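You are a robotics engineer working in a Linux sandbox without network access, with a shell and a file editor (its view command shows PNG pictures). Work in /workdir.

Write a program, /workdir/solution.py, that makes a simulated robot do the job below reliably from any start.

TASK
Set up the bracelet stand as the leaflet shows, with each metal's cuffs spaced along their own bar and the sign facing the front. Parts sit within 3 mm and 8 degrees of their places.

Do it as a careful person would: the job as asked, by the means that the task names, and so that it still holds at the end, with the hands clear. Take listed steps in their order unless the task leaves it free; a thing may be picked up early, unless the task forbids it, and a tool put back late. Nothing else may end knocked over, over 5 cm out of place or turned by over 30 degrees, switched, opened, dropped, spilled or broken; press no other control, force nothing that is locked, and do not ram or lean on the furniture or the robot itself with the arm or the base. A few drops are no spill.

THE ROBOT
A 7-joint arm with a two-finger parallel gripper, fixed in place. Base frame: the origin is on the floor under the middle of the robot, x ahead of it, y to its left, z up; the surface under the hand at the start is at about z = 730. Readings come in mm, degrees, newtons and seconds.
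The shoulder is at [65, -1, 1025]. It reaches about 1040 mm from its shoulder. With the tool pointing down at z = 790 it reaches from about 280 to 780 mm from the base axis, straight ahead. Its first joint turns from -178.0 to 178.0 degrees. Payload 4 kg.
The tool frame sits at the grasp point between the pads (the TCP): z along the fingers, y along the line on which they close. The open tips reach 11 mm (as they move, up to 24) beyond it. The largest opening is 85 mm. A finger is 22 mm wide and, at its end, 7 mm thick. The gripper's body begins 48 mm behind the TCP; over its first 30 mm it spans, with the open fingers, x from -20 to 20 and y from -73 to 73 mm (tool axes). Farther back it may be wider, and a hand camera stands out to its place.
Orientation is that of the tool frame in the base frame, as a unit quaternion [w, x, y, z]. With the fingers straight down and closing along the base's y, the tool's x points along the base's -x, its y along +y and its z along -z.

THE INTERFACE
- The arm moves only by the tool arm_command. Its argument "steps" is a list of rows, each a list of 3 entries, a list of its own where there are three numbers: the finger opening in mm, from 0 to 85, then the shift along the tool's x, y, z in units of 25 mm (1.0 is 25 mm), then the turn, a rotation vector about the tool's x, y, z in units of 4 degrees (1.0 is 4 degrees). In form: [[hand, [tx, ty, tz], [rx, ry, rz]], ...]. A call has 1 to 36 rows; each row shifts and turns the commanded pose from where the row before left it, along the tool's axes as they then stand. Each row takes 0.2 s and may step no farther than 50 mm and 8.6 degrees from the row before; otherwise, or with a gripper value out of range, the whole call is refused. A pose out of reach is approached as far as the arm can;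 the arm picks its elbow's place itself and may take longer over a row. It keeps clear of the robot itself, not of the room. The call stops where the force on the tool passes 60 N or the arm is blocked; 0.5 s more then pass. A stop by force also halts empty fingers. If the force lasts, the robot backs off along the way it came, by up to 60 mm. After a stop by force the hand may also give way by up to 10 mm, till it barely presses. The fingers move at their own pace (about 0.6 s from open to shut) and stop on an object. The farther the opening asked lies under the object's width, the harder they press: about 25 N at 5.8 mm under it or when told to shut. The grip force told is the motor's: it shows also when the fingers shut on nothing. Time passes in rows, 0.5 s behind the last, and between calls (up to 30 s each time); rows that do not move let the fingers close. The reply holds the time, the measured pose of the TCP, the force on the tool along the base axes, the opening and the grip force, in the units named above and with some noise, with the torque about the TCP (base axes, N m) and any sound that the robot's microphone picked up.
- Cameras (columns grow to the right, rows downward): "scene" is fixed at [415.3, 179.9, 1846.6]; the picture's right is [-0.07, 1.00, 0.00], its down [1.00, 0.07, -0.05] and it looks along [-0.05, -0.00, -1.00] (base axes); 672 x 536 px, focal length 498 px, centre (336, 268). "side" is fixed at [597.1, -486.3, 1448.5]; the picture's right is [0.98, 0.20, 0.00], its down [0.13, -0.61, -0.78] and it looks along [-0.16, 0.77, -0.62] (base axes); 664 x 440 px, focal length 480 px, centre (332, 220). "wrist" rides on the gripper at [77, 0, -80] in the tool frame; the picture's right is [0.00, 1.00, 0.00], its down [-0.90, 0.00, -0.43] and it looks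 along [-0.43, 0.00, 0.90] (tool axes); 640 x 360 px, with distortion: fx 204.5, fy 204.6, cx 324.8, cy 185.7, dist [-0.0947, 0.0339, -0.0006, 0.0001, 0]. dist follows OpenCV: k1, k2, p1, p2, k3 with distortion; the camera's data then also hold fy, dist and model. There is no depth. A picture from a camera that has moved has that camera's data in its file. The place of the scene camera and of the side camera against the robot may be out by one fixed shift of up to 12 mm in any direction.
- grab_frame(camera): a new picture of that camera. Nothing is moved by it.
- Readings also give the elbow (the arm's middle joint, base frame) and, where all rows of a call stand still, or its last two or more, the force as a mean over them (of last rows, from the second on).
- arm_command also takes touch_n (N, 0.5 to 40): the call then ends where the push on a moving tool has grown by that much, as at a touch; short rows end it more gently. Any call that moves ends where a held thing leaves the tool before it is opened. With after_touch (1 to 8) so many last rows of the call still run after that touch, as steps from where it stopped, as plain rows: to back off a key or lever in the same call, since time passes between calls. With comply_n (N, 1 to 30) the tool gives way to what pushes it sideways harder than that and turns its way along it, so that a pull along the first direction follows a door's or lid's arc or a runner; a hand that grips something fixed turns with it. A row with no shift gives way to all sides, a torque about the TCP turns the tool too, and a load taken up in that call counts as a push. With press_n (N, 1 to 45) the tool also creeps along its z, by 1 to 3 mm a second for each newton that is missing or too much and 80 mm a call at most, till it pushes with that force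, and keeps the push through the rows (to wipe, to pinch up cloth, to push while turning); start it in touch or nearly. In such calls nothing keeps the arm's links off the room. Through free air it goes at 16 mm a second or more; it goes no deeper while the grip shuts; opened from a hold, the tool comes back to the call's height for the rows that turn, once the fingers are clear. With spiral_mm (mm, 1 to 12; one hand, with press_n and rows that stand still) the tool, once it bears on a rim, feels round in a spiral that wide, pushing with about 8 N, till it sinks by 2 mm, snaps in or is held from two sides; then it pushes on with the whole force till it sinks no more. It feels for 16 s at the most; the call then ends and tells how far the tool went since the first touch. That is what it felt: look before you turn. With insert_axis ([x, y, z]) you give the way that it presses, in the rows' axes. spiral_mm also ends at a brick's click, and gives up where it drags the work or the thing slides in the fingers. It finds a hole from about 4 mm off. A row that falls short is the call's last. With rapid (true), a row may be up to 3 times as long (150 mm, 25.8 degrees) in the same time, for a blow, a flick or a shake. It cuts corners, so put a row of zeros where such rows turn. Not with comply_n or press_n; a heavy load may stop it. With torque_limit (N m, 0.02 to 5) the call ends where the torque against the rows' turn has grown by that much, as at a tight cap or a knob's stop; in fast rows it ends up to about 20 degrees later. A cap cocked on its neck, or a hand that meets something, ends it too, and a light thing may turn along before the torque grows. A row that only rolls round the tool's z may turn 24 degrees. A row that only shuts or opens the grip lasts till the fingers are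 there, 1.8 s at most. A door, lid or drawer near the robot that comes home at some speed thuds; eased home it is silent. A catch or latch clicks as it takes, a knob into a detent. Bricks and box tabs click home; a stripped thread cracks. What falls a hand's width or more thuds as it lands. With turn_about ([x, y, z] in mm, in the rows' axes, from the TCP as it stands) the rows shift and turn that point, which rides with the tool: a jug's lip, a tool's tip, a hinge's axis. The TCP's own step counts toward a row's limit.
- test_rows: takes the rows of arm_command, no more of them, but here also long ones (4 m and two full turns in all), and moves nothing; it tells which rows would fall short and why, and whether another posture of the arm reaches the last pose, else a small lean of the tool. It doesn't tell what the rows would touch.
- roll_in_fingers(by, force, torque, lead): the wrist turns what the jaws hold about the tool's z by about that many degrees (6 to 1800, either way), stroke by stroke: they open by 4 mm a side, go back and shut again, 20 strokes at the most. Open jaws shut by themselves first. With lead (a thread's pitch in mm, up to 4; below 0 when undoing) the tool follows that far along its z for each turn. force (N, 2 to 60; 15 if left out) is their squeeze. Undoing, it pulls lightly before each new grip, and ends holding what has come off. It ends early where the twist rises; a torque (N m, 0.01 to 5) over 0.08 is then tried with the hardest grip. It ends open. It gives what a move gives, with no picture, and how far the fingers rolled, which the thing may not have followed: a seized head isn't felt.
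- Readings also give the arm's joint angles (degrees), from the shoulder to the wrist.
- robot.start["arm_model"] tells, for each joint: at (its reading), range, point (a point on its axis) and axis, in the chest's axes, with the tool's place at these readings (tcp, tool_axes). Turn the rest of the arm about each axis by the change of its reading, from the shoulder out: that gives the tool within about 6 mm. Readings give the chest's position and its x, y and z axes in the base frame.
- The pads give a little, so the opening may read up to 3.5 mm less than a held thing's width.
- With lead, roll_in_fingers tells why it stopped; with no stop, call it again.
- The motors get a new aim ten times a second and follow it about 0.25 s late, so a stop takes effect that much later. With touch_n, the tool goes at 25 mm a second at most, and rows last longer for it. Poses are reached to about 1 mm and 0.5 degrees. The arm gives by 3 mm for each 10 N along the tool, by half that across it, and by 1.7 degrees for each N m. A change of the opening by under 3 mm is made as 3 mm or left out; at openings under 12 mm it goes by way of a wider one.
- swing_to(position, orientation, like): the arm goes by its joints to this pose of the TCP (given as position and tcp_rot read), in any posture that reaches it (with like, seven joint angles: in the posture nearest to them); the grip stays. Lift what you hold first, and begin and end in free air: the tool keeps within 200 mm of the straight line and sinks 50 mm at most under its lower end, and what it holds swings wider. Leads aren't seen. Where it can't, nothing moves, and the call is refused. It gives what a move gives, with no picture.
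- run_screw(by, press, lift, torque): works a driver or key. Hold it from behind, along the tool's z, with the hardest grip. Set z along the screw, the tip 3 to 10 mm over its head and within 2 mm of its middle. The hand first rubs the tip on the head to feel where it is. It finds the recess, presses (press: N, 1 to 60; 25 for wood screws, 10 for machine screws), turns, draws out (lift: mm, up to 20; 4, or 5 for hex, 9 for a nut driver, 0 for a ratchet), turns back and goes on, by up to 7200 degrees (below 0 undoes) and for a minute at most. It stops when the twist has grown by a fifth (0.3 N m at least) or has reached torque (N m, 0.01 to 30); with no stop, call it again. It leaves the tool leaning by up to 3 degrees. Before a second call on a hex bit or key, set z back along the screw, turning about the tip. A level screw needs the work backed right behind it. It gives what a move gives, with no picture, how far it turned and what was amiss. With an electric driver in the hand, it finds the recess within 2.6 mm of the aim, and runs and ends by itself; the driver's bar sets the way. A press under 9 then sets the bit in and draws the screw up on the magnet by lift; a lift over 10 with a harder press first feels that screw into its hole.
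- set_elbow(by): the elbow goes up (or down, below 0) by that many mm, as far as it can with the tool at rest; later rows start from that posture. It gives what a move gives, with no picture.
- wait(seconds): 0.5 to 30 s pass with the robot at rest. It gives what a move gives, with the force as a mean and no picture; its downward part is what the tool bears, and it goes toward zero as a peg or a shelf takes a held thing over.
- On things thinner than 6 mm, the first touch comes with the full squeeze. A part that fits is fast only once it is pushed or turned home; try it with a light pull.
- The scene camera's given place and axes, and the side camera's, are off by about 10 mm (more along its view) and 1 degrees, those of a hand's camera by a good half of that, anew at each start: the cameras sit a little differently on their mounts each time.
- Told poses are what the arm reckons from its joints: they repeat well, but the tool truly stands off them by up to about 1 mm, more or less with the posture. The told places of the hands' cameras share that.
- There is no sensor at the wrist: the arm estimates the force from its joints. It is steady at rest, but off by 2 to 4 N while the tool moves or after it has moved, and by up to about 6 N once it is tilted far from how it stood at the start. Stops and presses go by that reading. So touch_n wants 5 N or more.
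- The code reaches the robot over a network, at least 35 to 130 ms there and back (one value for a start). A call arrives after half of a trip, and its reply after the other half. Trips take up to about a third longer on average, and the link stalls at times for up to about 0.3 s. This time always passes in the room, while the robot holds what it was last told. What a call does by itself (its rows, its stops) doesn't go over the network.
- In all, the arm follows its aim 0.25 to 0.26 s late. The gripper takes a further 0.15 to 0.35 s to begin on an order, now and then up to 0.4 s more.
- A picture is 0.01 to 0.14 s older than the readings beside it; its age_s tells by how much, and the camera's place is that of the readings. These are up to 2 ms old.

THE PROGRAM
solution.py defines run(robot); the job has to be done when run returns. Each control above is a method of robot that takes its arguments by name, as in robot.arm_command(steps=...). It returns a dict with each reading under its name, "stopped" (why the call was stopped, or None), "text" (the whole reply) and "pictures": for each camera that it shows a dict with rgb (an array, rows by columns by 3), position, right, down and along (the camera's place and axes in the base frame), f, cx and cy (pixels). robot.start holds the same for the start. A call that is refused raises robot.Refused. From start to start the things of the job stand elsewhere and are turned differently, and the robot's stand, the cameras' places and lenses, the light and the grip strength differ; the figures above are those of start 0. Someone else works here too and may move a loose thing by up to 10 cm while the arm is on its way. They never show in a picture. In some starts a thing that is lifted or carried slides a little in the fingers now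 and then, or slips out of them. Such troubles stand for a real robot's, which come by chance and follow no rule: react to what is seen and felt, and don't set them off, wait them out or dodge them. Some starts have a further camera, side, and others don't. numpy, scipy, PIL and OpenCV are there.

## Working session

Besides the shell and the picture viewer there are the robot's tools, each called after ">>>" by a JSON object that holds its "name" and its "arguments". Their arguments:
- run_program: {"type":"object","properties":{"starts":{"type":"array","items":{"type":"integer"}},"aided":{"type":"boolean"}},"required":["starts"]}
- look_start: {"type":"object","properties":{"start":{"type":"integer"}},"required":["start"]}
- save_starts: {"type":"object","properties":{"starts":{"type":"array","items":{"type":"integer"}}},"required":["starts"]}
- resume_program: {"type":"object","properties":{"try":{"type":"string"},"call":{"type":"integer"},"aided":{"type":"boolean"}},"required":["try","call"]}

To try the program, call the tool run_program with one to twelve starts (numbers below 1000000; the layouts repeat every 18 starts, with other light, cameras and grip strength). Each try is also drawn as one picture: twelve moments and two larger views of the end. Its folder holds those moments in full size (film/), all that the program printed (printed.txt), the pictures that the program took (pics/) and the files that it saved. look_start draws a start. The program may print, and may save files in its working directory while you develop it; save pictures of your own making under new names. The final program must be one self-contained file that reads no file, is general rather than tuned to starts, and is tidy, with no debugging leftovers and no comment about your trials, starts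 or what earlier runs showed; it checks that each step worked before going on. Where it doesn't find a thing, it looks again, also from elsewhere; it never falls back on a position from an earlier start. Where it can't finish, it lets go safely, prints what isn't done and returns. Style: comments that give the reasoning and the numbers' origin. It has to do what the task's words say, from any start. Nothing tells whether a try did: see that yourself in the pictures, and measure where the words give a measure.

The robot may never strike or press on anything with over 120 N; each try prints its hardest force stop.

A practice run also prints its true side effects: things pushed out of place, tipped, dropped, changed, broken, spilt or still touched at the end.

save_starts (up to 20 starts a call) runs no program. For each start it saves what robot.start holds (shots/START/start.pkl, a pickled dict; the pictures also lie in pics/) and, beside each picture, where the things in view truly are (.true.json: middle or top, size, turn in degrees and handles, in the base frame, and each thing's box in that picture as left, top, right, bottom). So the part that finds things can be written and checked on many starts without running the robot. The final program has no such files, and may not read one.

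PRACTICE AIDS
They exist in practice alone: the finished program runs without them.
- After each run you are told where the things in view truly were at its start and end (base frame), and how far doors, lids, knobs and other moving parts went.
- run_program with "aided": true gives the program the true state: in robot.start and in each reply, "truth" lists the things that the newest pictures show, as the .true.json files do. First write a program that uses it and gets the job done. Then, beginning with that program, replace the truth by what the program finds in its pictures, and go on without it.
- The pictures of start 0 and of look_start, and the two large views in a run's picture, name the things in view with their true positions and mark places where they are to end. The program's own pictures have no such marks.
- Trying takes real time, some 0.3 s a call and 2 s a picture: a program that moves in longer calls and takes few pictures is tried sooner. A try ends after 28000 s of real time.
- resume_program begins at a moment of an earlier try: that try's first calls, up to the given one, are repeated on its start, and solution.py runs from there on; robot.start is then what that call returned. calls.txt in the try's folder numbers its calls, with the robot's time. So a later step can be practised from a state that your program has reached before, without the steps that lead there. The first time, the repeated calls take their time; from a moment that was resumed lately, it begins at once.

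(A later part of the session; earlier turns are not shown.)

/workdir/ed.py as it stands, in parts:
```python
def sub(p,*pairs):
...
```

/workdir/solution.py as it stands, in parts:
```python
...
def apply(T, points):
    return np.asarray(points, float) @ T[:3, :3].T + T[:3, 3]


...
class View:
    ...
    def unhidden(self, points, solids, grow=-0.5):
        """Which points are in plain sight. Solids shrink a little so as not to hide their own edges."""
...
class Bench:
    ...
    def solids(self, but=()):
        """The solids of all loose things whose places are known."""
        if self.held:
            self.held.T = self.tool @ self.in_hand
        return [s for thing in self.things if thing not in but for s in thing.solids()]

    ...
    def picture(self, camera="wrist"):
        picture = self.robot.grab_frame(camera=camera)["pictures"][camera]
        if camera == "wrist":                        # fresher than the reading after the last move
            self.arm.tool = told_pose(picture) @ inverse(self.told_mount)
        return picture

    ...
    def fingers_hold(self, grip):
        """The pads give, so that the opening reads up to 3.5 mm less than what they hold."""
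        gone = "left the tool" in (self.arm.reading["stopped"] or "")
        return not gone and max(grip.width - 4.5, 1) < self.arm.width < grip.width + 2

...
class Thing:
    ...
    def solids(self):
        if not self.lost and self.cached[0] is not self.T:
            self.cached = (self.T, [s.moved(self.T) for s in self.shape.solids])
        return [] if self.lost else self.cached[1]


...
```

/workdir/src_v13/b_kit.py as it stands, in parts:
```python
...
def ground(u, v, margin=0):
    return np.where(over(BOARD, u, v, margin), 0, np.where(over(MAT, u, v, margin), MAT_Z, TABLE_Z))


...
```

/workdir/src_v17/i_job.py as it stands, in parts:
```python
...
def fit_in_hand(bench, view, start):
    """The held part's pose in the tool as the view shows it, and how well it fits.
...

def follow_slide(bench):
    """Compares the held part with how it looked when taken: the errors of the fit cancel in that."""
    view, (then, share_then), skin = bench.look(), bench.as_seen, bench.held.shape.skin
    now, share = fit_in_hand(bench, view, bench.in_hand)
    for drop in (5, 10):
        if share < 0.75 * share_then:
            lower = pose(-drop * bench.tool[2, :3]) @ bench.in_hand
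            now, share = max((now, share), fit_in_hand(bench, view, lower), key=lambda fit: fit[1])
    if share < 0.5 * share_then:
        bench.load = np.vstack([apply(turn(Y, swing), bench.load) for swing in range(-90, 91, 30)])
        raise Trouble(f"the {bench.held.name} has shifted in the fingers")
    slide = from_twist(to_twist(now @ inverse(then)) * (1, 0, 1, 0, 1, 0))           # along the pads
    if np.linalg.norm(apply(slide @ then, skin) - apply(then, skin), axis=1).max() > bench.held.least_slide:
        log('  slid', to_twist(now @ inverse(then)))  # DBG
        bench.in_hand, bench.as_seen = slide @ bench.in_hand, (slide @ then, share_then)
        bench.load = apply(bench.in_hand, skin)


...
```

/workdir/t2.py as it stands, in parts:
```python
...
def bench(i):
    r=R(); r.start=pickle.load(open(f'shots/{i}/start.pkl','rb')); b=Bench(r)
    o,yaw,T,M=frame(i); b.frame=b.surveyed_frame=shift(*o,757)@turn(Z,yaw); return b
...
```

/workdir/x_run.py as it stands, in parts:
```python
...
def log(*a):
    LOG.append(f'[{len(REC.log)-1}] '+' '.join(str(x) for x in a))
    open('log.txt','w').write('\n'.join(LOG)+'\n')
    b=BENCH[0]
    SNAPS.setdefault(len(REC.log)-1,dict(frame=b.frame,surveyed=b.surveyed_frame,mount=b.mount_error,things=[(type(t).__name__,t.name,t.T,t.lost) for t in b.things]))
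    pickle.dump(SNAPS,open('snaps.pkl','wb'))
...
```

```bash
cd /workdir && grep -n "^def \|^class " solution.py | awk -F'[:( ]' '{printf "%s:%s ",$1,$3}'; echo; grep -n "^class View" -A100 solution.py
```

```text
21:Trouble 25:Stuck 34:pose 40:shift 44:up 48:turn 52:inverse 56:apply 60:from_twist 65:to_twist 69:apart 75:between 79:along_path 85:rest_of 91:unit 95:heading 100:lean_of 105:levelled 112:hand_down 119:Solid 167:box 171:cylinder 175:link 182:edge 192:prism_edges 206:moved_edges 211:box_edges 216:lathe_edges 233:flat_edges 240:Shape 285:side_shape 298:bar_shape 306:cuff_shape 317:post_shape 325:ring_shape 333:board_shape 340:mat_shape 356:box_shape 376:over 381:Ground 399:tip_reach 405:hand_solids 427:hand_skin 432:within 437:depth_in 447:clearance 463:told_pose 468:sample 476:View 601:products 607:twist_gain 613:robust_step 627:fit 654:likeness 666:nearest 671:orientations 684:scan 733:find_mat 763:Arm 889:Bench 1123:pinch 1128:flat_pinches 1139:lying 1144:corner_first 1163:straight_down 1167:Thing 1180:Part 1241:Side 1265:Bar 1285:Cuff 1331:Post 1356:Ring 1376:Sign 1410:near_views 1417:look_around 1427:close_views 1431:find_stand 1451:tour 1463:find_leaflet 1473:refit 1480:lies_flat 1484:plain_poses 1498:settled 1513:candidates 1544:confirm 1568:search 1582:follow_mat 1592:find_board 1609:move_board 1620:take_stock 1642:recheck 1655:still_at 1663:find 1684:find_all 1704:tint 1719:low_look 1735:is_on_post 1754:roll_of 1782:gauge 1799:turn_of_peg 1821:lettering 1837:read_sign 1867:backed 1873:lean_of_hand 1877:Planner 2110:fit_in_hand 2126:follow_slide 2143:let_go 2152:put_back 2162:lift_clear 2177:fetch 2214:hang_true 2225:seat 2242:nudge 2258:shove 2275:inspect 2295:review 2300:square_up 2319:transfer 2325:carry 2350:set_aside 2358:first_to_go 2368:make_room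 2388:note_metal 2396:survey 2440:places_of 2444:empty_places 2448:advance 2463:work 2487:leave 2499:run 
476:class View:
477-    """A picture with its camera's pose, and the fingers that stood in front of it."""
478-
479-    def __init__(self, picture, camera, fingers=()):
480-        self.picture, self.camera, self.fingers = picture, camera, fingers
481-        self.image = cv2.GaussianBlur(picture["rgb"].astype(np.float32), (0, 0), 0.7)
482-
483-    @property
484-    def eye(self):
485-        return self.camera[:3, 3]
486-
487-    def project(self, points):
488-        """Pixels of the points, and whether they lie in the picture."""
489-        c = self.picture
490-        local = (points - self.eye) @ self.camera[:3, :3]
491-        depth = np.maximum(local[..., 2], 1e-3)
492-        x, y = local[..., 0] / depth, local[..., 1] / depth
493-        k1, k2, p1, p2, k3 = c.get("dist", np.zeros(5))
494-        r = x * x + y * y
495-        scale = 1 + r * (k1 + r * (k2 + r * k3))
496-        column = c["cx"] + c["f"] * (x * scale + 2 * p1 * x * y + p2 * (r + 2 * x * x))
497-        row = c["cy"] + c.get("fy", c["f"]) * (y * scale + 2 * p2 * x * y + p1 * (r + 2 * y * y))
498-        rows, columns = self.image.shape[:2]
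499-        inside = (depth > 15) & (r < 3) & (column > 4) & (column < columns - 5)
500-        return np.stack([column, row], -1), inside & (row > 4) & (row < rows - 5)
501-
502-    def unhidden(self, points, solids, grow=-0.5):
503-        """Which points are in plain sight. Solids shrink a little so as not to hide their own edges."""
504-        free = self.project(points)[1]
505-        rays = unit(points - self.eye)
506-        for group, by in ((self.fingers, grow + 1.5), (solids, grow)):
507-            for solid in group:
508-                middle = solid.T[:3, 3] - self.eye
509-                aside = middle @ middle - np.maximum(rays @ middle, 0) ** 2
510-                test = free & (aside < (solid.radius + 2 * max(by, 0)) ** 2)
511-                if test.any():
512-                    free[test] = ~solid.hides(points[test], self.eye, by)
513-        return free
514-
515-    def outline(self, shape, T):
516-        return moved_edges(T, shape.outline(apply(inverse(T), self.eye)))
517-
518-    def across(self, rows):
519-        """Pixels of edge rows, and the directions along and across the edges in the picture."""
520-        pixels = self.project(rows[:, :3])[0]
521-        along = unit(self.project(rows[:, :3] + 0.2 * rows[:, 3:6])[0] - pixels)
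522-        return pixels, along, along[:, ::-1] * (1, -1)
523-
524-    def match(self, rows, reach):
525-        """Seeks the colour step within reach pixels across each edge point.
526-
527-        Returns whether one was found, how many pixels off it lies, and by how many pixels the
528-        point moves towards it for a mm along u, v and z.
529-        """
530-        pixels, along, normal = self.across(rows)
531-        steps = np.arange(-reach - 1, reach + 1.01, 0.25)
532-        line = pixels[:, None] + steps[:, None] * normal[:, None]
533-        profile = sum(sample(self.image, line + k * along[:, None]) for k in (-1, 0, 1)) / 3
534-        slope, steps = profile[:, 4:] - profile[:, :-4], steps[2:-2]
535-        strength = np.linalg.norm(slope, axis=2) * (rows[:, 13:] * slope[..., 0] >= 0)
536-        inner = strength[:, 2:-2]
537-        peaks = inner * (inner >= strength[:, 1:-3]) * (inner >= strength[:, 3:-1])
538-        best = (peaks * np.exp(-0.5 * (steps[2:-2] / reach) ** 2)).argmax(axis=1)
539-        each = np.arange(len(rows))
540-        a, b, c = (strength[each, best + k] for k in (0, 2, 4))
541-        offset = steps[best + 2] + 0.5 * np.clip(0.5 * (a - c) / np.minimum(a - 2 * b + c, -1e-6), -1, 1)
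542-        gain = np.stack([((self.project(rows[:, :3] + 0.1 * axis)[0] - pixels) * normal).sum(axis=1)
543-                         for axis in (X, Y, Z)], axis=1) / 0.1
544-        return peaks[each, best] > 5, offset, gain   # grain alone makes steps of up to about 4
545-
546-    def explain(self, ground, solids, plain=()):
547-        """Works out the edges that are left on the table when all that is known is blanked out:
548-        the solids as a whole, and of plain things, which others may lie on, only the outlines.
549-
550-        Each pixel of field holds the edge's direction as cos and sin of twice its angle, scaled
551-        down where the edge is faint, and whether the pixel counts.
552-        """
553-        c, (height, width) = self.picture, self.image.shape[:2]
554-        lens = np.array([[c["f"], 0, c["cx"]], [0, c.get("fy", c["f"]), c["cy"]], [0, 0, 1]])
555-        grid = np.dstack(np.meshgrid(np.arange(0.5, width, 2), np.arange(0.5, height, 2)))
556-        rays = cv2.undistortPoints(grid.reshape(-1, 1, 2), lens, c.get("dist"))[:, 0]
557-        rays = np.c_[rays, np.ones(len(rays))] @ self.camera[:3, :3].T
558-        ends = self.eye + rays * (self.eye[2] - TABLE_Z) / np.maximum(-rays[:, 2:], 0.05)
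559-        rim = over(TABLE, ends[:, 0], ends[:, 1], 5) & ~over(TABLE, ends[:, 0], ends[:, 1], -3)
560-        counts = self.unhidden(ends, solids, 1.5) & ~rim
561-        counts = cv2.resize(counts.reshape(grid.shape[:2]).astype(np.uint8), (width, height),
562-                            interpolation=cv2.INTER_NEAREST)
563-        counts = cv2.erode(counts, np.ones((3, 3)))
564-        r, g, b = np.moveaxis(self.image + 4, 2, 0)
565-        cloth = cv2.morphologyEx(np.uint8((b > 1.15 * g) & (b > 1.4 * r)), cv2.MORPH_CLOSE, np.ones((9, 9)))
566-        counts[cv2.dilate(cv2.erode(cloth, np.ones((3, 3))), np.ones((9, 9))) > 0] = 0
567-        for rows, half in [(ground.edges, 5)] + [(self.outline(t.shape, t.T), 2.5) for t in plain]:
568-            rows = rows[self.project(rows[:, :3])[1]]
569-            lines = [self.project(rows[:, :3] + by * rows[:, 3:6])[0] for by in (-half, half)]
570-            cv2.polylines(counts, list(np.stack(lines, 1).round().astype(np.int32)), False, 0, 3)
571-        fine, coarse = ([cv2.Sobel(image, cv2.CV_32F, *order, scale=1 / 8) for order in ((1, 0), (0, 1))]
572-                        for image in (self.image, cv2.GaussianBlur(self.image, (0, 0), 2.5)))
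573-        energy, soft = (np.square(slopes).sum(axis=(0, 3)) for slopes in (fine, coarse))
574-        sharp = np.clip(1.6 * (1 - np.sqrt(soft / (energy + 1e-3))), 0, 1)   # shadows have soft edges
575-        dx, dy = fine
576-        field = np.dstack([(dx * dx - dy * dy).sum(axis=2), 2 * (dx * dy).sum(axis=2)])
```

```bash
cd /workdir && sed -n 627,652p solution.py; sed -n 1473,1479p solution.py; sed -n 1877,2108p solution.py; sed -n 2319,2380p solution.py; grep -n "def fingers_hold" -A8 solution.py
```

```text
def fit(shape, T, views, solids, sigma, axes=np.eye(4), reaches=None):
    """Moves the shape from T onto the edges in the views.

    sigma tells how far it may be off along and about axes (given in the shape's frame). Returns the
    pose, the share of its visible edge points that lie on edges, and their number.
    """
    start = T @ axes
    if reaches is None:                              # pixels: close up, a mm makes about two
        reaches = [reach for reach in (6, 4, 2.5, 1.5) if reach <= 4 * max(sigma[:3])]
    for reach in (*reaches, None):
        in_the_way = solids + [s.moved(T) for s in shape.solids]
        gains, offsets, seen = [np.zeros((0, 6))], [np.zeros(0)], 0
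        for view in views:
            rows = view.outline(shape, T)
            rows = rows[view.unhidden(rows[:, :3], in_the_way)]
            if len(rows):
                found, offset, gain = view.match(rows, reach or 2.5)
                gains.append(twist_gain(rows[found, :3], gain[found], T @ axes))
                offsets.append(offset[found])
                seen += len(rows)
        gains, offsets = np.vstack(gains), np.concatenate(offsets)
        if reach:
            step = robust_step(gains, offsets, sigma, to_twist(inverse(start) @ T @ axes), reach)
            T = T @ axes @ from_twist(step) @ inverse(axes)
    return T, np.sum(np.abs(offsets) < 1) / max(seen, 1), seen

def refit(bench, part, views, T, sigma, **options):
    """Fits the part from T. Returns the pose, the share of its edge points that fit, their number."""
    T, share, seen = fit(part.shape, T, views, bench.solids([part]) + bench.ground.solids, sigma, **options)
    # The wall of a cuff that lies flat mirrors the ground, so that its lower rim need not show.
    return T, share + 0.15 * lies_flat(part, T), seen


class Planner:
    """Finds grips and moves for one part, among the other things as they now lie."""

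    def __init__(self, bench, part, twins=None, width=None):
        self.bench, self.part, self.obstacles = bench, part, bench.obstacles([part])
        self.twins, self.width = twins or part.twins, width          # with a width, only grips of that width
        self.rooms, self.grip_lists = {}, {}         # a search for stops asks for the same ones often
        others = np.vstack([apply(other.T, other.shape.skin) for other in bench.parts() if other is not part])
        self.tops = others[others[:, 2] > 20]

    def hand_room(self, poses, opening):
        """The hand's least clearance at these poses. What stands or hangs high it must not even brush;
        that is told from those parts' own points, as the hand's points never get deep into a thin wall."""
        room = self.bench.room(poses, opening, [*self.obstacles, BY_WALL], spacing=4, enough=AMPLE_ROOM + 1)
        hand = hand_solids(round(opening)) + WRIST
        brushed = (depth_in(apply(inverse(T), self.tops), hand).any() for T in poses)
        return -np.inf if LEAST_ROOM - 1 < room < AMPLE_ROOM + 1 and any(brushed) else room

    def slides_off(self, grip, tool):
        """Whether the open fingers, drawn up from this grip, stay clear of the part itself."""
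        skin = apply(tool @ inverse(grip.T), self.part.shape.skin)
        passed = [apply(inverse(backed(tool, by)), skin) for by in range(5, self.part.overlook, 5)]
        return clearance(np.vstack(passed), hand_solids(round(grip.opening)), 0) > LEAST_ROOM

    def room_for(self, grip, way):
        """The open hand's clearance along a way that ends at the part, less a little if awkward."""
        key = (grip.opening, np.round(way, 2).tobytes())
        if key not in self.rooms:
            self.rooms[key], joints = -np.inf, self.bench.posture(way[-1])
            if joints is not None and self.bench.posture(way[0]) is not None:
                # The tips come close to the ground by design: there they only must not touch it.
                room = self.hand_room([backed(way[-1], 3)] + way[:-1], grip.opening)
                if (room > LEAST_ROOM and self.hand_room(way[-1:], grip.width) > min(room - 1, 0.2)
                        and self.slides_off(grip, way[-1])):
                    self.rooms[key] = room - abs(joints[6]) / 250 - lean_of_hand(way[-1]) / 200
        return self.rooms[key]

    def grips(self, T):
        """The part's grips at T from above, but for those that have failed there."""
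        key = T.tobytes()
        if key not in self.grip_lists:
            self.grip_lists[key] = [
                grip for grip in self.part.grips(T)
                if self.width in (None, grip.width) and lean_of_hand(T @ grip.T) < MOST_LEAN
                and not any(max(apart(T @ grip.T, other)) < 9 for other in self.part.failed)]
        return self.grip_lists[key]

    def end_of(self, grip, place):
        """The room that this grip has at place, and the twin of place where it has the most."""
        best = (-np.inf, place)
        for end in (place @ twin for twin in self.twins):
            if lean_of_hand(end @ grip.T) < MOST_LEAN:
                way = [T @ grip.T for T in self.part.way_to(end, self.bench.ground)]
                room = self.room_for(grip, [backed(way[-1], self.part.overlook)] + way)
                if room > best[0] + 0.01:
                    best = (room, end)
        return best

    def gaps(self, points):
        """How deep the points lie in the obstacles, below zero, and how near to each other cuff:
        a cuff's wall is too thin to get deep into."""
        cuffs = [cuff for cuff in self.bench.parts(Cuff) if cuff is not self.part]
        return np.r_[clearance(points, self.obstacles, 0), [clearance(points, c.solids(), 2) for c in cuffs]]

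    def ways_out(self, T):
        """Paths on which the part at T catches on nothing: the first of its own ways or else, for
        each of 8 headings, the shortest that draws it level from under what is over it."""
        points, top = self.part.shape.edges[:, :3], up(self.part.overlook)
        allowed = self.gaps(apply(T, points)) - 1

        def is_free(way):
            return all(np.all(self.gaps(apply(on, points)) > allowed) for on in along_path([T] + way, 3))

        def drawn(by):
            return [up(2.5) @ T, pose(by + 2.5 * Z) @ T, pose(by) @ top @ T]

        ways = [way for way in self.part.ways_out(T) if is_free(way)][:1]
        for ahead in map(heading, range(0, 360, 45)) if not ways else ():
            free = (drawn((far + 5) * ahead) for far in (5, 15, 25, 35, 45, 60, 85, 115)  # 5 mm to spare
                    if is_free(drawn(far * ahead)) and is_free(drawn((far + 5) * ahead)))
            ways += itertools.islice(free, 1)
        return sorted(ways, key=lambda way: apart(way[-1], T)[0])

    def move(self, T, place, ways_out, tight=False):
        """The first of the part's grips with ample room at T and at place, else the one with the most.

        For a tight move the fingers open by only 2.5 mm a side, and may brush what is around.
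        """
        part, best = self.part, Move(LEAST_ROOM if tight else FAIR_ROOM, None, None, None)
        ups = np.array([(place @ twin)[2, :3] for twin in self.twins])
        for grip in self.grips(T) if ways_out else ():
            if np.min(ups @ grip.T[:3, 2]) > -np.cos(np.radians(MOST_LEAN)):
                continue
            tool, grip = T @ grip.T, grip._replace(opening=grip.width + 5) if tight else grip
            room = self.room_for(grip, [backed(tool, by) for by in (part.overlook, 20, 0)])
            if room > best.room:
                room_there, end = self.end_of(grip, place)
                room = min(room, room_there + part.snug)
            for way in ways_out:
                if room > best.room and self.bench.posture(way[-1] @ grip.T) is not None:
                    lifted = along_path([tool] + [on @ grip.T for on in way], 20)
                    room_out = min(room, self.hand_room(lifted, grip.width) + 1)
                    if room_out > best.room:
                        best = Move(room_out, grip, way, end)
            if best.room > AMPLE_ROOM:
                break
        return best if best.grip else None

    def righting(self, place):
        """A move that lifts the part only just off its support and turns it towards place, as far
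        as one grip allows; or None."""
        T = self.part.T
        level = min((place @ twin for twin in self.part.twins), key=lambda twin: apart(twin, T)[1])
        # Once let go, it may roll back by some degrees: a smaller step than 15 would gain too little.
        shares = [1, 0.6] + [share for share in (0.3, 0.2) if share * apart(level, T)[1] > 15]
        ends = (pose(place[:3, 3], between(T, level, share)[:3, :3]) for share in shares)
        return next(filter(None, (self.move(T, end, [[up(2.5) @ T]]) for end in ends)), None)

    def open_places(self, lies):
        """The most open spot of level ground for the part, for each of these turns and 8 headings."""
        shape, places = self.part.shape, []
        solids = self.bench.solids([self.part]) + HOLDERS + SURROUNDINGS[1:]
        u, v = np.meshgrid(*map(np.arange, *WORK_AREA, (10, 10)))
        level = self.bench.ground.height(u, v).astype(np.float32)
        spots = np.c_[u.ravel(), v.ravel(), level.ravel() + 5]
        room = np.min([s.distance(spots) for s in solids], axis=0).reshape(u.shape)
        room = np.float32(np.minimum(room, 90) * over(TABLE, u, v, -30))
        if shape.radius < 80:                        # a small or thin part could drop into a slot
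            room *= ~self.bench.ground.on_board(u, v)
        reach = np.linalg.norm(apply(self.bench.frame, spots)[:, :2], axis=1).reshape(u.shape)
        for lie, yaw in itertools.product(lies, range(0, 360, 45)):
            T = turn(Z, yaw) @ lie @ pose(-shape.middle)
            skin, footprint = apply(T, shape.skin), np.zeros((25, 25), np.uint8)
            footprint[tuple(np.round(skin[:, 1::-1].T / 10).astype(int) + 12)] = 1
            free = cv2.erode(room, footprint, borderValue=0) * (np.clip(reach, *HANDY_REACH) == reach)
            free *= cv2.erode(level, footprint) == cv2.dilate(level, footprint)
            if free.max() > 8:
                spot = spots[np.argmax(free - abs(reach - np.mean(HANDY_REACH)) / 30)]
                places.append(pose(spot) @ up(-5 - skin[:, 2].min()) @ T)
        return places

    def stops(self):
        """The places where the part can be set down for a while."""
        part, others = self.part, self.bench.solids([self.part])
        # A part that has fallen into a tight spot may first have to be lifted out just as it lies.
        as_it_lies = [pose(rotation=part.T[:3, :3])] if lean_of(part.T[:3, 2]) > 15 else []
        racks = [T for T in part.racks if clearance(apply(T, part.shape.skin), others) > 15]
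        return racks + self.open_places([*part.lies, *as_it_lies])

    def away_from(self, spot):
        """A move to a stop that leaves the hand room at that spot, or None.

        Whatever only leans on the part slides off as it is lifted.
        """
        part = self.part
        ways_out = self.ways_out(part.T) or part.ways_out(part.T)[:1]
        far = [T for T in self.stops() if np.linalg.norm(apply(T, part.shape.skin) - spot, axis=1).min() > 70]
        return next(filter(None, (self.move(part.T, T, ways_out, tight)
                                  for tight in (False, True) for T in far)), None)

    def plan(self, place):
        """The part's next move: to place if some grip allows that, else to where it can be taken
        anew, on the way with the fewest such stops. None if there is no way."""
        part, ways_out = self.part, self.ways_out(self.part.T)
        direct = self.move(part.T, place, ways_out)
        if direct or not ways_out:
            return direct
        all_stops = [(T, self.ways_out(T)) for T in self.stops()]
        for tight in (False, True):
            stops, ends = all_stops, [place]
            while ends:
                first = next(filter(None, (self.move(part.T, end, ways_out, tight) for end in ends)), None)
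                if first:
                    return first
                leads_on = [any(self.move(T, end, ways, tight) for end in ends) for T, ways in stops]
                ends = [T for (T, _), leads in zip(stops, leads_on) if leads]
                stops = [stop for stop, leads in zip(stops, leads_on) if not leads]
        return None

    def slides(self):
        """Level shifts that the part is free to make, those that take it most into the open first."""
        part, skin = self.part, apply(self.part.T, self.part.shape.skin)
        foot = min(skin[:, 2].mean(), skin[:, 2].min() + 9.5)        # what is lower hardly hinders a grip
        walls = [s for s in self.obstacles if s.bounds[1, 2] > foot]
        gaps, own_yaw = self.gaps(skin), np.degrees(np.arctan2(part.T[1, 0], part.T[0, 0]))

        def worth(points):
            reach = np.linalg.norm(apply(self.bench.frame, points.mean(axis=0))[:2])
            space = np.min([s.distance(points) for s in walls], axis=0)
            return np.minimum(space, 50).mean() - abs(reach - np.clip(reach, *HANDY_REACH)) / 15

        found, rim = [], max(rim for rim in range(-30, 30, 2) if over(TABLE, *skin[:, :2].T, -rim - 2).all())
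        for yaw in range(0, 360, 15) if gaps[0] > -4 else ():    # deeper in a solid, it stands in a holder
            best = (worth(skin) + 0.5, None)
            for distance in range(5, 201, 5):
                by = distance * heading(own_yaw + yaw)
                on_table = over(TABLE, *(skin + by)[:, :2].T, -rim).all()
                if not on_table or np.any(self.gaps(skin + by) < gaps - 1.5):
                    break
                best = max(best, (worth(skin + by) - distance / 50, by), key=lambda slide: slide[0])
            found.append(best)
        found = [by for _, by in sorted(found, key=lambda slide: -slide[0]) if by is not None]
        return found + [by / 2 for by in found if np.linalg.norm(by) > 25]

    def push(self, by, beside=0):
        """The path of the shut fingers that pushes the part by that shift, or None. Low down and in
        line with its middle, it neither tips nor turns much; beside is a share of its half width."""
        bench, part, ahead, across = self.bench, self.part, unit(by), unit(np.cross(Z, by))
        skin = apply(part.T, part.shape.skin)
        aim = apply(part.T, part.shape.middle) + beside * np.ptp(skin @ across) / 2 * across
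        heights = np.arange(skin[:, 2].min() + 4, skin[:, 2].max() - 2, 6)[:5]
        tilts = (0, 20, -20, 40, -40, 52, -52)
        for tilt, height, aside in itertools.product(tilts, heights, (90, -90, 0, 180)):
            yaw = np.degrees(np.arctan2(by[1], by[0])) + aside
            corner = 11 * np.sin(np.radians(abs(tilt)))      # the tips' lowest corner, under their middle
            tool = shift(*aim[:2], height + corner) @ hand_down(yaw, tilt) @ up(-tip_reach(0))
            hand = apply(tool, hand_skin(0, 4))
            hand = hand[hand[:, 2] < skin[:, 2].max() + 1]
            back = next((back for back in np.arange(part.shape.radius + 60, -20, -3)
                         if clearance(hand - back * ahead, part.solids(), 1) < 1), None)
            if back is not None:
                start, end = pose(-(back + 7) * ahead) @ tool, pose(by - back * ahead) @ tool
                off = pose(-6 * ahead) @ end
                path = [start @ up(-80), start, end, off, off @ up(-80)]
                if (self.hand_room(path, 0) > 1 and all(bench.posture(T) is not None for T in path)
                        and bench.room(along_path(path[:2], 10), 0, part.solids(), spacing=4) > 2
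                        and self.hand_room(along_path(path, 10), 0) > 1):
                    return path
        return None


# ---------------------------------------------------------------- taking and setting a part
def transfer(bench, part, move):
    fetch(bench, part, move)
    seat(bench, part, move.place)
    inspect(bench, part, move.place)


def carry(bench, part, place):
    """Makes the part's next move towards place. Tells whether there is one."""
    if isinstance(part, Cuff):
        for hanger, least_roll in ((place, 0), (min(part.racks, key=part.off), 20)):
            distance, roll = part.off(hanger)
            if distance < 15 and roll >= least_roll and nudge(bench, part, hanger):
                return True
    in_its_slot = isinstance(part, Side) and np.all(np.less(apart(part.T, place), (3, 6)))
    if in_its_slot and square_up(bench, part, place):
        return True
    in_doubt = isinstance(part, Post) and lean_of(part.T[:3, 2]) < 15 and not turn_of_peg(bench, part)
    if in_doubt and set_aside(bench, part):          # in the open, the peg shows all round
        return True
    move = None
    if isinstance(part, Sign):
        read_sign(bench, part)
    if isinstance(part, Cuff):                       # if it can be, its stamp faces the way it did in the kit
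        planner = Planner(bench, part, part.twins[:1])
        move = planner.move(part.T, place, planner.ways_out(part.T))
    move = move or Planner(bench, part).plan(place)
    if move:
        transfer(bench, part, move)
    return bool(move)


def set_aside(bench, part, spot=None):
    """Moves the part well away from that spot, or from where it is. Tells whether there is a way."""
    move = Planner(bench, part).away_from(part.T[:3, 3] if spot is None else spot)
    if move:
        transfer(bench, part, move)
    return bool(move)


def first_to_go(bench, part):
    """What to take away so as to be rid of this part: the cuffs on it, or else the part itself.
    Sides, post and rings stay once they stand on the board, as they may bear more."""
    if isinstance(part, Bar):
        return [cuff for cuff in bench.parts(Cuff) if cuff.is_on_bar(bench.ground)
                and clearance(apply(cuff.T, CUFF.skin), part.solids()) < 5] or [part]
    stands = bench.ground.on_board(*part.T[:2, 3]) and abs(part.T[2, 2]) > 0.9
    return [] if stands and isinstance(part, (Side, Post, Ring)) else [part]


def make_room(bench, part, reach, headroom=0):
    """Sets aside the nearest part within reach of this one, or of the headroom over it. Tells
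    whether there was one."""
    column = np.vstack([apply(up(z) @ part.T, part.shape.skin) for z in range(0, headroom + 1, 20)])
    gaps = {other: clearance(column, other.solids(), reach) for other in bench.parts() if other is not part}
    near = sorted((other for other in gaps if gaps[other] < reach), key=gaps.get)
    for other in (first for other in near for first in first_to_go(bench, other) if first is not part):
        leant_on_it = clearance(apply(part.T, part.shape.skin), other.solids()) < 3
        if set_aside(bench, other, apply(part.T, part.shape.middle)):
            part.lost, part.hemmed = leant_on_it, True
            return True
    return False

1003:    def fingers_hold(self, grip):
1004-        """The pads give, so that the opening reads up to 3.5 mm less than what they hold."""
1005-        gone = "left the tool" in (self.arm.reading["stopped"] or "")
1006-        return not gone and max(grip.width - 4.5, 1) < self.arm.width < grip.width + 2
1007-
1008-    def move(self, path, step, touch=None):
1009-        """Goes through the poses of path; with touch (N), returns whether it met something.
1010-
1011-        The force is only an estimate, and a part that has wedged often comes free as the hand
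```

```bash
cd /workdir && grep -l "^def fetch" src/*.py && grep -n "bench.as_seen = fit_in_hand" -B3 -A8 src/*.py | cut -c1-190 && cat ed.py && grep -n "def solids" -A4 solution.py && sed -n 381,397p solution.py && grep -n "least_slide" solution.py
```

```text
src/i_job.py
src/i_job.py-99-    bench.held, bench.grip, bench.way_out = part, grip, way_out
src/i_job.py-100-    bench.in_hand = shift(beside[0], 0, beside[2]) @ inverse(grip.T)
src/i_job.py-101-    bench.load = apply(bench.in_hand, part.shape.skin)
src/i_job.py:102:    bench.as_seen = fit_in_hand(bench, bench.view(bench.picture()), bench.in_hand)
src/i_job.py-103-    if not bench.fingers_hold(grip) or bench.as_seen[1] < 0.6 * part.good_fit:
src/i_job.py-104-        width = arm.width
src/i_job.py-105-        let_go(bench)
src/i_job.py-106-        part.lost = True
src/i_job.py-107-        raise Trouble(f"the fingers, at {width:.0f} mm, do not hold the {part.name} as they should")
src/i_job.py-108-    lift_clear(bench)
src/i_job.py-109-    part.hemmed = False
src/i_job.py-110-
def sub(p,*pairs):
    p='/workdir/src/'+p; s=open(p).read()
    for a,b in pairs:
        if isinstance(a,tuple):
            i=s.index(a[0]); j=s.index(a[1],i) if a[1] else len(s); s=s[:i]+b+s[j:]
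        else:
            assert a in s,(p,a); s=s.replace(a,b)
    open(p,'w').write(s)
913:    def solids(self, but=()):
914-        """The solids of all loose things whose places are known."""
915-        if self.held:
916-            self.held.T = self.tool @ self.in_hand
917-        return [s for thing in self.things if thing not in but for s in thing.solids()]
--
1174:    def solids(self):
1175-        if not self.lost and self.cached[0] is not self.T:
1176-            self.cached = (self.T, [s.moved(self.T) for s in self.shape.solids])
1177-        return [] if self.lost else self.cached[1]
1178-
class Ground(Shape):
    """What the parts stand on: the mat, and the base board, which lies loose on it at that pose."""

    def __init__(self, board=np.eye(4)):
        super().__init__([KIT_MAT.edges, moved_edges(board, BASE_BOARD.edges)],
                         KIT_MAT.solids + [s.moved(board) for s in BASE_BOARD.solids])
        self.board = board

    def on_board(self, u, v, margin=0):
        (cos, sin), u, v = self.board[:2, 0], u - self.board[0, 3], v - self.board[1, 3]
        return over(BOARD, cos * u + sin * v, cos * v - sin * u, margin)

    def height(self, u, v, margin=0):
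        return np.where(self.on_board(u, v, margin), 0, np.where(over(MAT, u, v, margin), MAT_Z, TABLE_Z))


# ---------------------------------------------------------------- the hand
1205:    least_slide = 2                                  # mm; less of a change in the hand may be the fit's error
1380:    least_slide = 8                                  # the camera has the held sign edge-on
2138:    if np.linalg.norm(apply(slide @ then, skin) - apply(then, skin), axis=1).max() > bench.held.least_slide:
```

```bash
cd /workdir && sed -n 340,372p solution.py && cat > e54.py <<'E'
from ed import sub
sub('i_job.py',
("""    bench.as_seen = fit_in_hand(bench, bench.view(bench.picture()), bench.in_hand)
    if not bench.fingers_hold(grip) or bench.as_seen[1] < 0.6 * part.good_fit:
        width = arm.width
""","""    bench.as_seen = first_sight(bench)
    if not bench.fingers_hold(grip) or bench.as_seen[1] < 0.6 * part.good_fit:
        width = arm.width
        if bench.fingers_hold(grip):                 # another grip gives the camera another view of it
            part.failed.append(at)
"""),
("""def follow_slide(bench):""",'''def first_sight(bench):
    """How the part looks in the hand that has just shut on it, as fit_in_hand tells it.

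    Down there, something may stand between it and the camera. It is then taken to be where it was
    seen from above, and the look that follows the lift checks that.
    """
    part, view, skin = bench.held, bench.view(bench.picture()), apply(bench.tool, bench.load)
    in_sight = view.unhidden(skin, bench.solids([part]) + bench.ground.solids).sum()
    log('in sight', part.name, in_sight, view.unhidden(skin, []).sum())  # DBG
    if in_sight < view.unhidden(skin, []).sum() / 4:
        return bench.in_hand, part.good_fit
    return fit_in_hand(bench, view, bench.in_hand)


def follow_slide(bench):'''))
E
python3 e54.py && python3 build.py dbg.py x_run.py && grep -n "in sight" solution.py
```

```text
def mat_shape():
    """The mat, with the racks and holders that are fixed on it."""
    edges, solids = [flat_edges(*MAT, -1, 10)], [box(MAT[0] - 4.5 * Z, (*MAT[1], 9))]
    for v in RACK_V:
        solids += [box((u, v, 15), (8, 20, 66)) for u in RACK_U]
        solids.append(box((335, v, RAIL_TOP - 4), (170, 8, 8)))
        edges += [flat_edges((u, v, 48), (8, 20), 1, 3) for u in RACK_U]
        edges.append(flat_edges((335, v, RAIL_TOP), (170, 8), 1, 5))
    solids += [box((*place, -13), (21, 133, 10)) for place in SIDE_HOLDERS]
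    solids += [box((*SIGN_HOLDER, -13), (153, 18, 10)), box((35, 152, -12), (26, 26, 12))]
    solids += [cylinder((u, 152, -16), 7.4, 4) for u in (110, 175)]
    solids.append(box((-350, -119.5, MAT_Z - 0.5), (70, 15, 1)))     # the mat's label
    edges.append(flat_edges((35, 152, -6), (25.6, 25.6), 1, 3))
    return Shape(edges, solids)


def box_shape(centre, size, spacing, twins=HALF_TURN):
    return Shape([box_edges(centre, size, spacing)], [box(centre, size)], twins)


PEG = box_shape((0, 0, -PEG_DEPTH / 2), (13.8, 13.8, PEG_DEPTH), 1.2)
SIDE, BAR, CUFF, POST, RING = side_shape(), bar_shape(), cuff_shape(), post_shape(), ring_shape()
SIGN = box_shape((0, 0, 21), (140, 6, 42), 2.5)
BASE_BOARD, KIT_MAT = board_shape(), mat_shape()
HOLDERS = KIT_MAT.solids[1:]

# The leaflet is an A3 card that leans back by 30 degrees on a prop; its origin is mid its foot.
LEAFLET = Shape([moved_edges(turn(X, 60), flat_edges((0, 148, 0), (420, 297), 0, 10))],
                [box((0, 148, -3), (420, 297, 6)).moved(turn(X, 60)), box((0, 95, 15), (420, 150, 30)),
                 box((0, 2, 2), (420, 12, 4))])

# Only to be kept clear of: the table, the wall at its left end, the bulk of the cloth.
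WALL = box((-570, 200, 300), (40, 900, 700))
503:        """Which points are in plain sight. Solids shrink a little so as not to hide their own edges."""
2148:    log('in sight', part.name, in_sight, view.unhidden(skin, []).sum())  # DBG
```

>>> {"name": "run_program", "arguments": {"starts": [205]}}

```text
start 205: the program ran to its end; ended at 1599 s after 828 calls; force stops 0; side effects: none; picture: runs/063_start205/film.png
truly, at the start (base frame, mm): stepped side middle [491.0, 334.0, 811.0], turned -90.0 degrees; stepped side middle [491.0, 286.0, 811.0], turned -90.0 degrees; velvet bar middle [481.0, 234.0, 751.0], turned 0.0 degrees; velvet bar middle [481.0, 179.0, 751.0], turned 0.0 degrees; velvet bar middle [481.0, 124.0, 751.0], turned 0.0 degrees; copper cuff middle [451.0, -378.0, 776.0], turned -90.0 degrees; copper cuff middle [351.0, -330.0, 776.0], turned -90.0 degrees; copper cuff middle [551.0, -426.0, 776.0], turned -90.0 degrees; brass cuff middle [351.0, -426.0, 776.0], turned -90.0 degrees; brass cuff middle [451.0, -330.0, 776.0], turned -90.0 degrees; brass cuff middle [551.0, -378.0, 776.0], turned -90.0 degrees; aluminium cuff middle [551.0, -330.0, 776.0], turned -90.0 degrees; aluminium cuff middle [451.0, -426.0, 776.0], turned -90.0 degrees; aluminium cuff middle [351.0, -378.0, 776.0], turned -90.0 degrees; shop sign middle [319.0, 194.0, 760.0], turned -90.0 degrees; ring post middle [643.0, 92.0, 767.0], turned -41.0 degrees
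truly, at the end (base frame, mm): stepped side middle [421.0, 57.0, 816.0], turned -90.0 degrees; stepped side middle [421.0, -143.0, 816.0], turned -90.0 degrees; velvet bar middle [482.0, -43.0, 878.0], turned -90.0 degrees; velvet bar middle [421.0, -42.0, 848.0], turned -90.0 degrees; velvet bar middle [359.0, -43.0, 818.0], turned -90.0 degrees; copper cuff middle [359.0, -43.0, 805.0], turned -90.0 degrees; copper cuff middle [358.0, 11.0, 805.0], turned -90.0 degrees; copper cuff middle [359.0, -98.0, 805.0], turned -89.0 degrees; brass cuff middle [421.0, 12.0, 835.0], turned -90.0 degrees; brass cuff middle [421.0, -42.0, 835.0], turned -89.0 degrees; brass cuff middle [421.0, -98.0, 835.0], turned -90.0 degrees; aluminium cuff middle [482.0, -98.0, 865.0], turned -89.0 degrees; aluminium cuff middle [482.0, -43.0, 865.0], turned -90.0 degrees; aluminium cuff middle [482.0, 12.0, 865.0], turned -90.0 degrees; shop sign middle [317.0, -43.0, 765.0], turned -90.0 degrees; ring post middle [381.0, -203.0, 782.0], turned 1.0 degrees
Trouble: the fingers, at 13 mm, do not hold the brass cuff as they should.
Trouble: there is no room to grip the sign.
The stand is set up.
```

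```bash
cd /workdir; grep "in sight" runs/063_start205/log.txt; grep -n -i "sign" runs/063_start205/log.txt | cut -c1-220 | head -60; grep -n -B6 -A3 "do not hold" runs/063_start205/log.txt | cut -c1-220
```

```text
[62] in sight side 1207 1331
[85] in sight side 1212 1344
[109] in sight bar 500 500
[135] in sight bar 564 564
[161] in sight bar 565 565
[185] in sight aluminium cuff 256 276
[217] in sight aluminium cuff 244 280
[244] in sight aluminium cuff 256 276
[276] in sight aluminium cuff 246 276
[300] in sight aluminium cuff 256 276
[329] in sight aluminium cuff 248 280
[355] in sight brass cuff 256 276
[383] in sight brass cuff 280 288
[416] in sight brass cuff 256 276
[449] in sight brass cuff 256 276
[477] in sight copper cuff 256 276
[510] in sight copper cuff 256 276
[543] in sight copper cuff 256 276
[588] in sight post 340 340
[618] in sight brass ring 133 133
[636] in sight silver ring 0 132
[801] in sight sign 169 234
236:[652] TROUBLE there is no room to grip the sign [-233.21  -92.39   84.43] 1232.3
240:[674]   still at sign [(-237.0, -102.0, 3.0, 0.73)]
241:[684]   confirm sign [-237.14 -101.82  -17.33   -0.04    0.12   -0.  ] 0.93 0.64 3 -4.8
253:[793] plan sign 4.5 6 1 [   0.02 -104.29  -12.     -0.      0.      0.09]
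254:[797] sign at [-237.1  -101.99  -17.58    0.4     0.15    0.06] moved [ 0.06 -0.06  0.21  0.12  0.02  0.01] 1.0
256:[801] in sight sign 169 234
261:[820]   inspect sign [ 0.13  0.43 -0.27 -0.25  0.06 -0.18] 0.97 371 0.97 [0.51 0.92 0.93 0.93 0.96 0.47]
123-[347]   gauge aluminium cuff [ 55.1   61.37 106.78] [-0.   -0.77 -0.43] 0.61 4 roll -1 lead 15
124-[347] plan brass cuff 4.6 13 1 [-55.    0.   75.8   0.    0.    0. ]
125-[351] brass cuff at [383.39 -70.09  17.1   -0.07  -0.6    0.26] moved [ 0.47 -0.15  0.01  0.   -0.66  0.39] 1.0
126-[353]   down False [-0.04  1.18  0.54 -0.11  0.13 -0.12] [1.1, -2.0, 3.0] [-55.4, 43.1, 4.4, 94.6, -4.1, 41.8, 62.1]
127-[355] in sight brass cuff 256 276
128-[355]   in hand [ 0.04 -0.5  -0.18 -0.16  0.09 -0.36] 0.28 43 13.0
129:[357] TROUBLE the fingers, at 13 mm, do not hold the brass cuff as they should [383.6  -96.64  95.93] 684.6
130-[370]   board [(-0.0, -0.5, 0.1, 0.82), (-0.0, -0.5, 0.1, 0.82), (101.6, -0.7, 0.1, 0.3), (31.7, -0.6, 0.1, 0.45), (-55.1, 0.0, -0.4, 0.35)] 1069
131-[370]   stock 0.88 [ 0.09  0.05 -0.63 -0.04 -0.07  0.01] [0. 0. 0. 0. 0. 0.]
132-[370]   still at brass cuff [(384.0, -70.0, 20.0, 0.5)]
```

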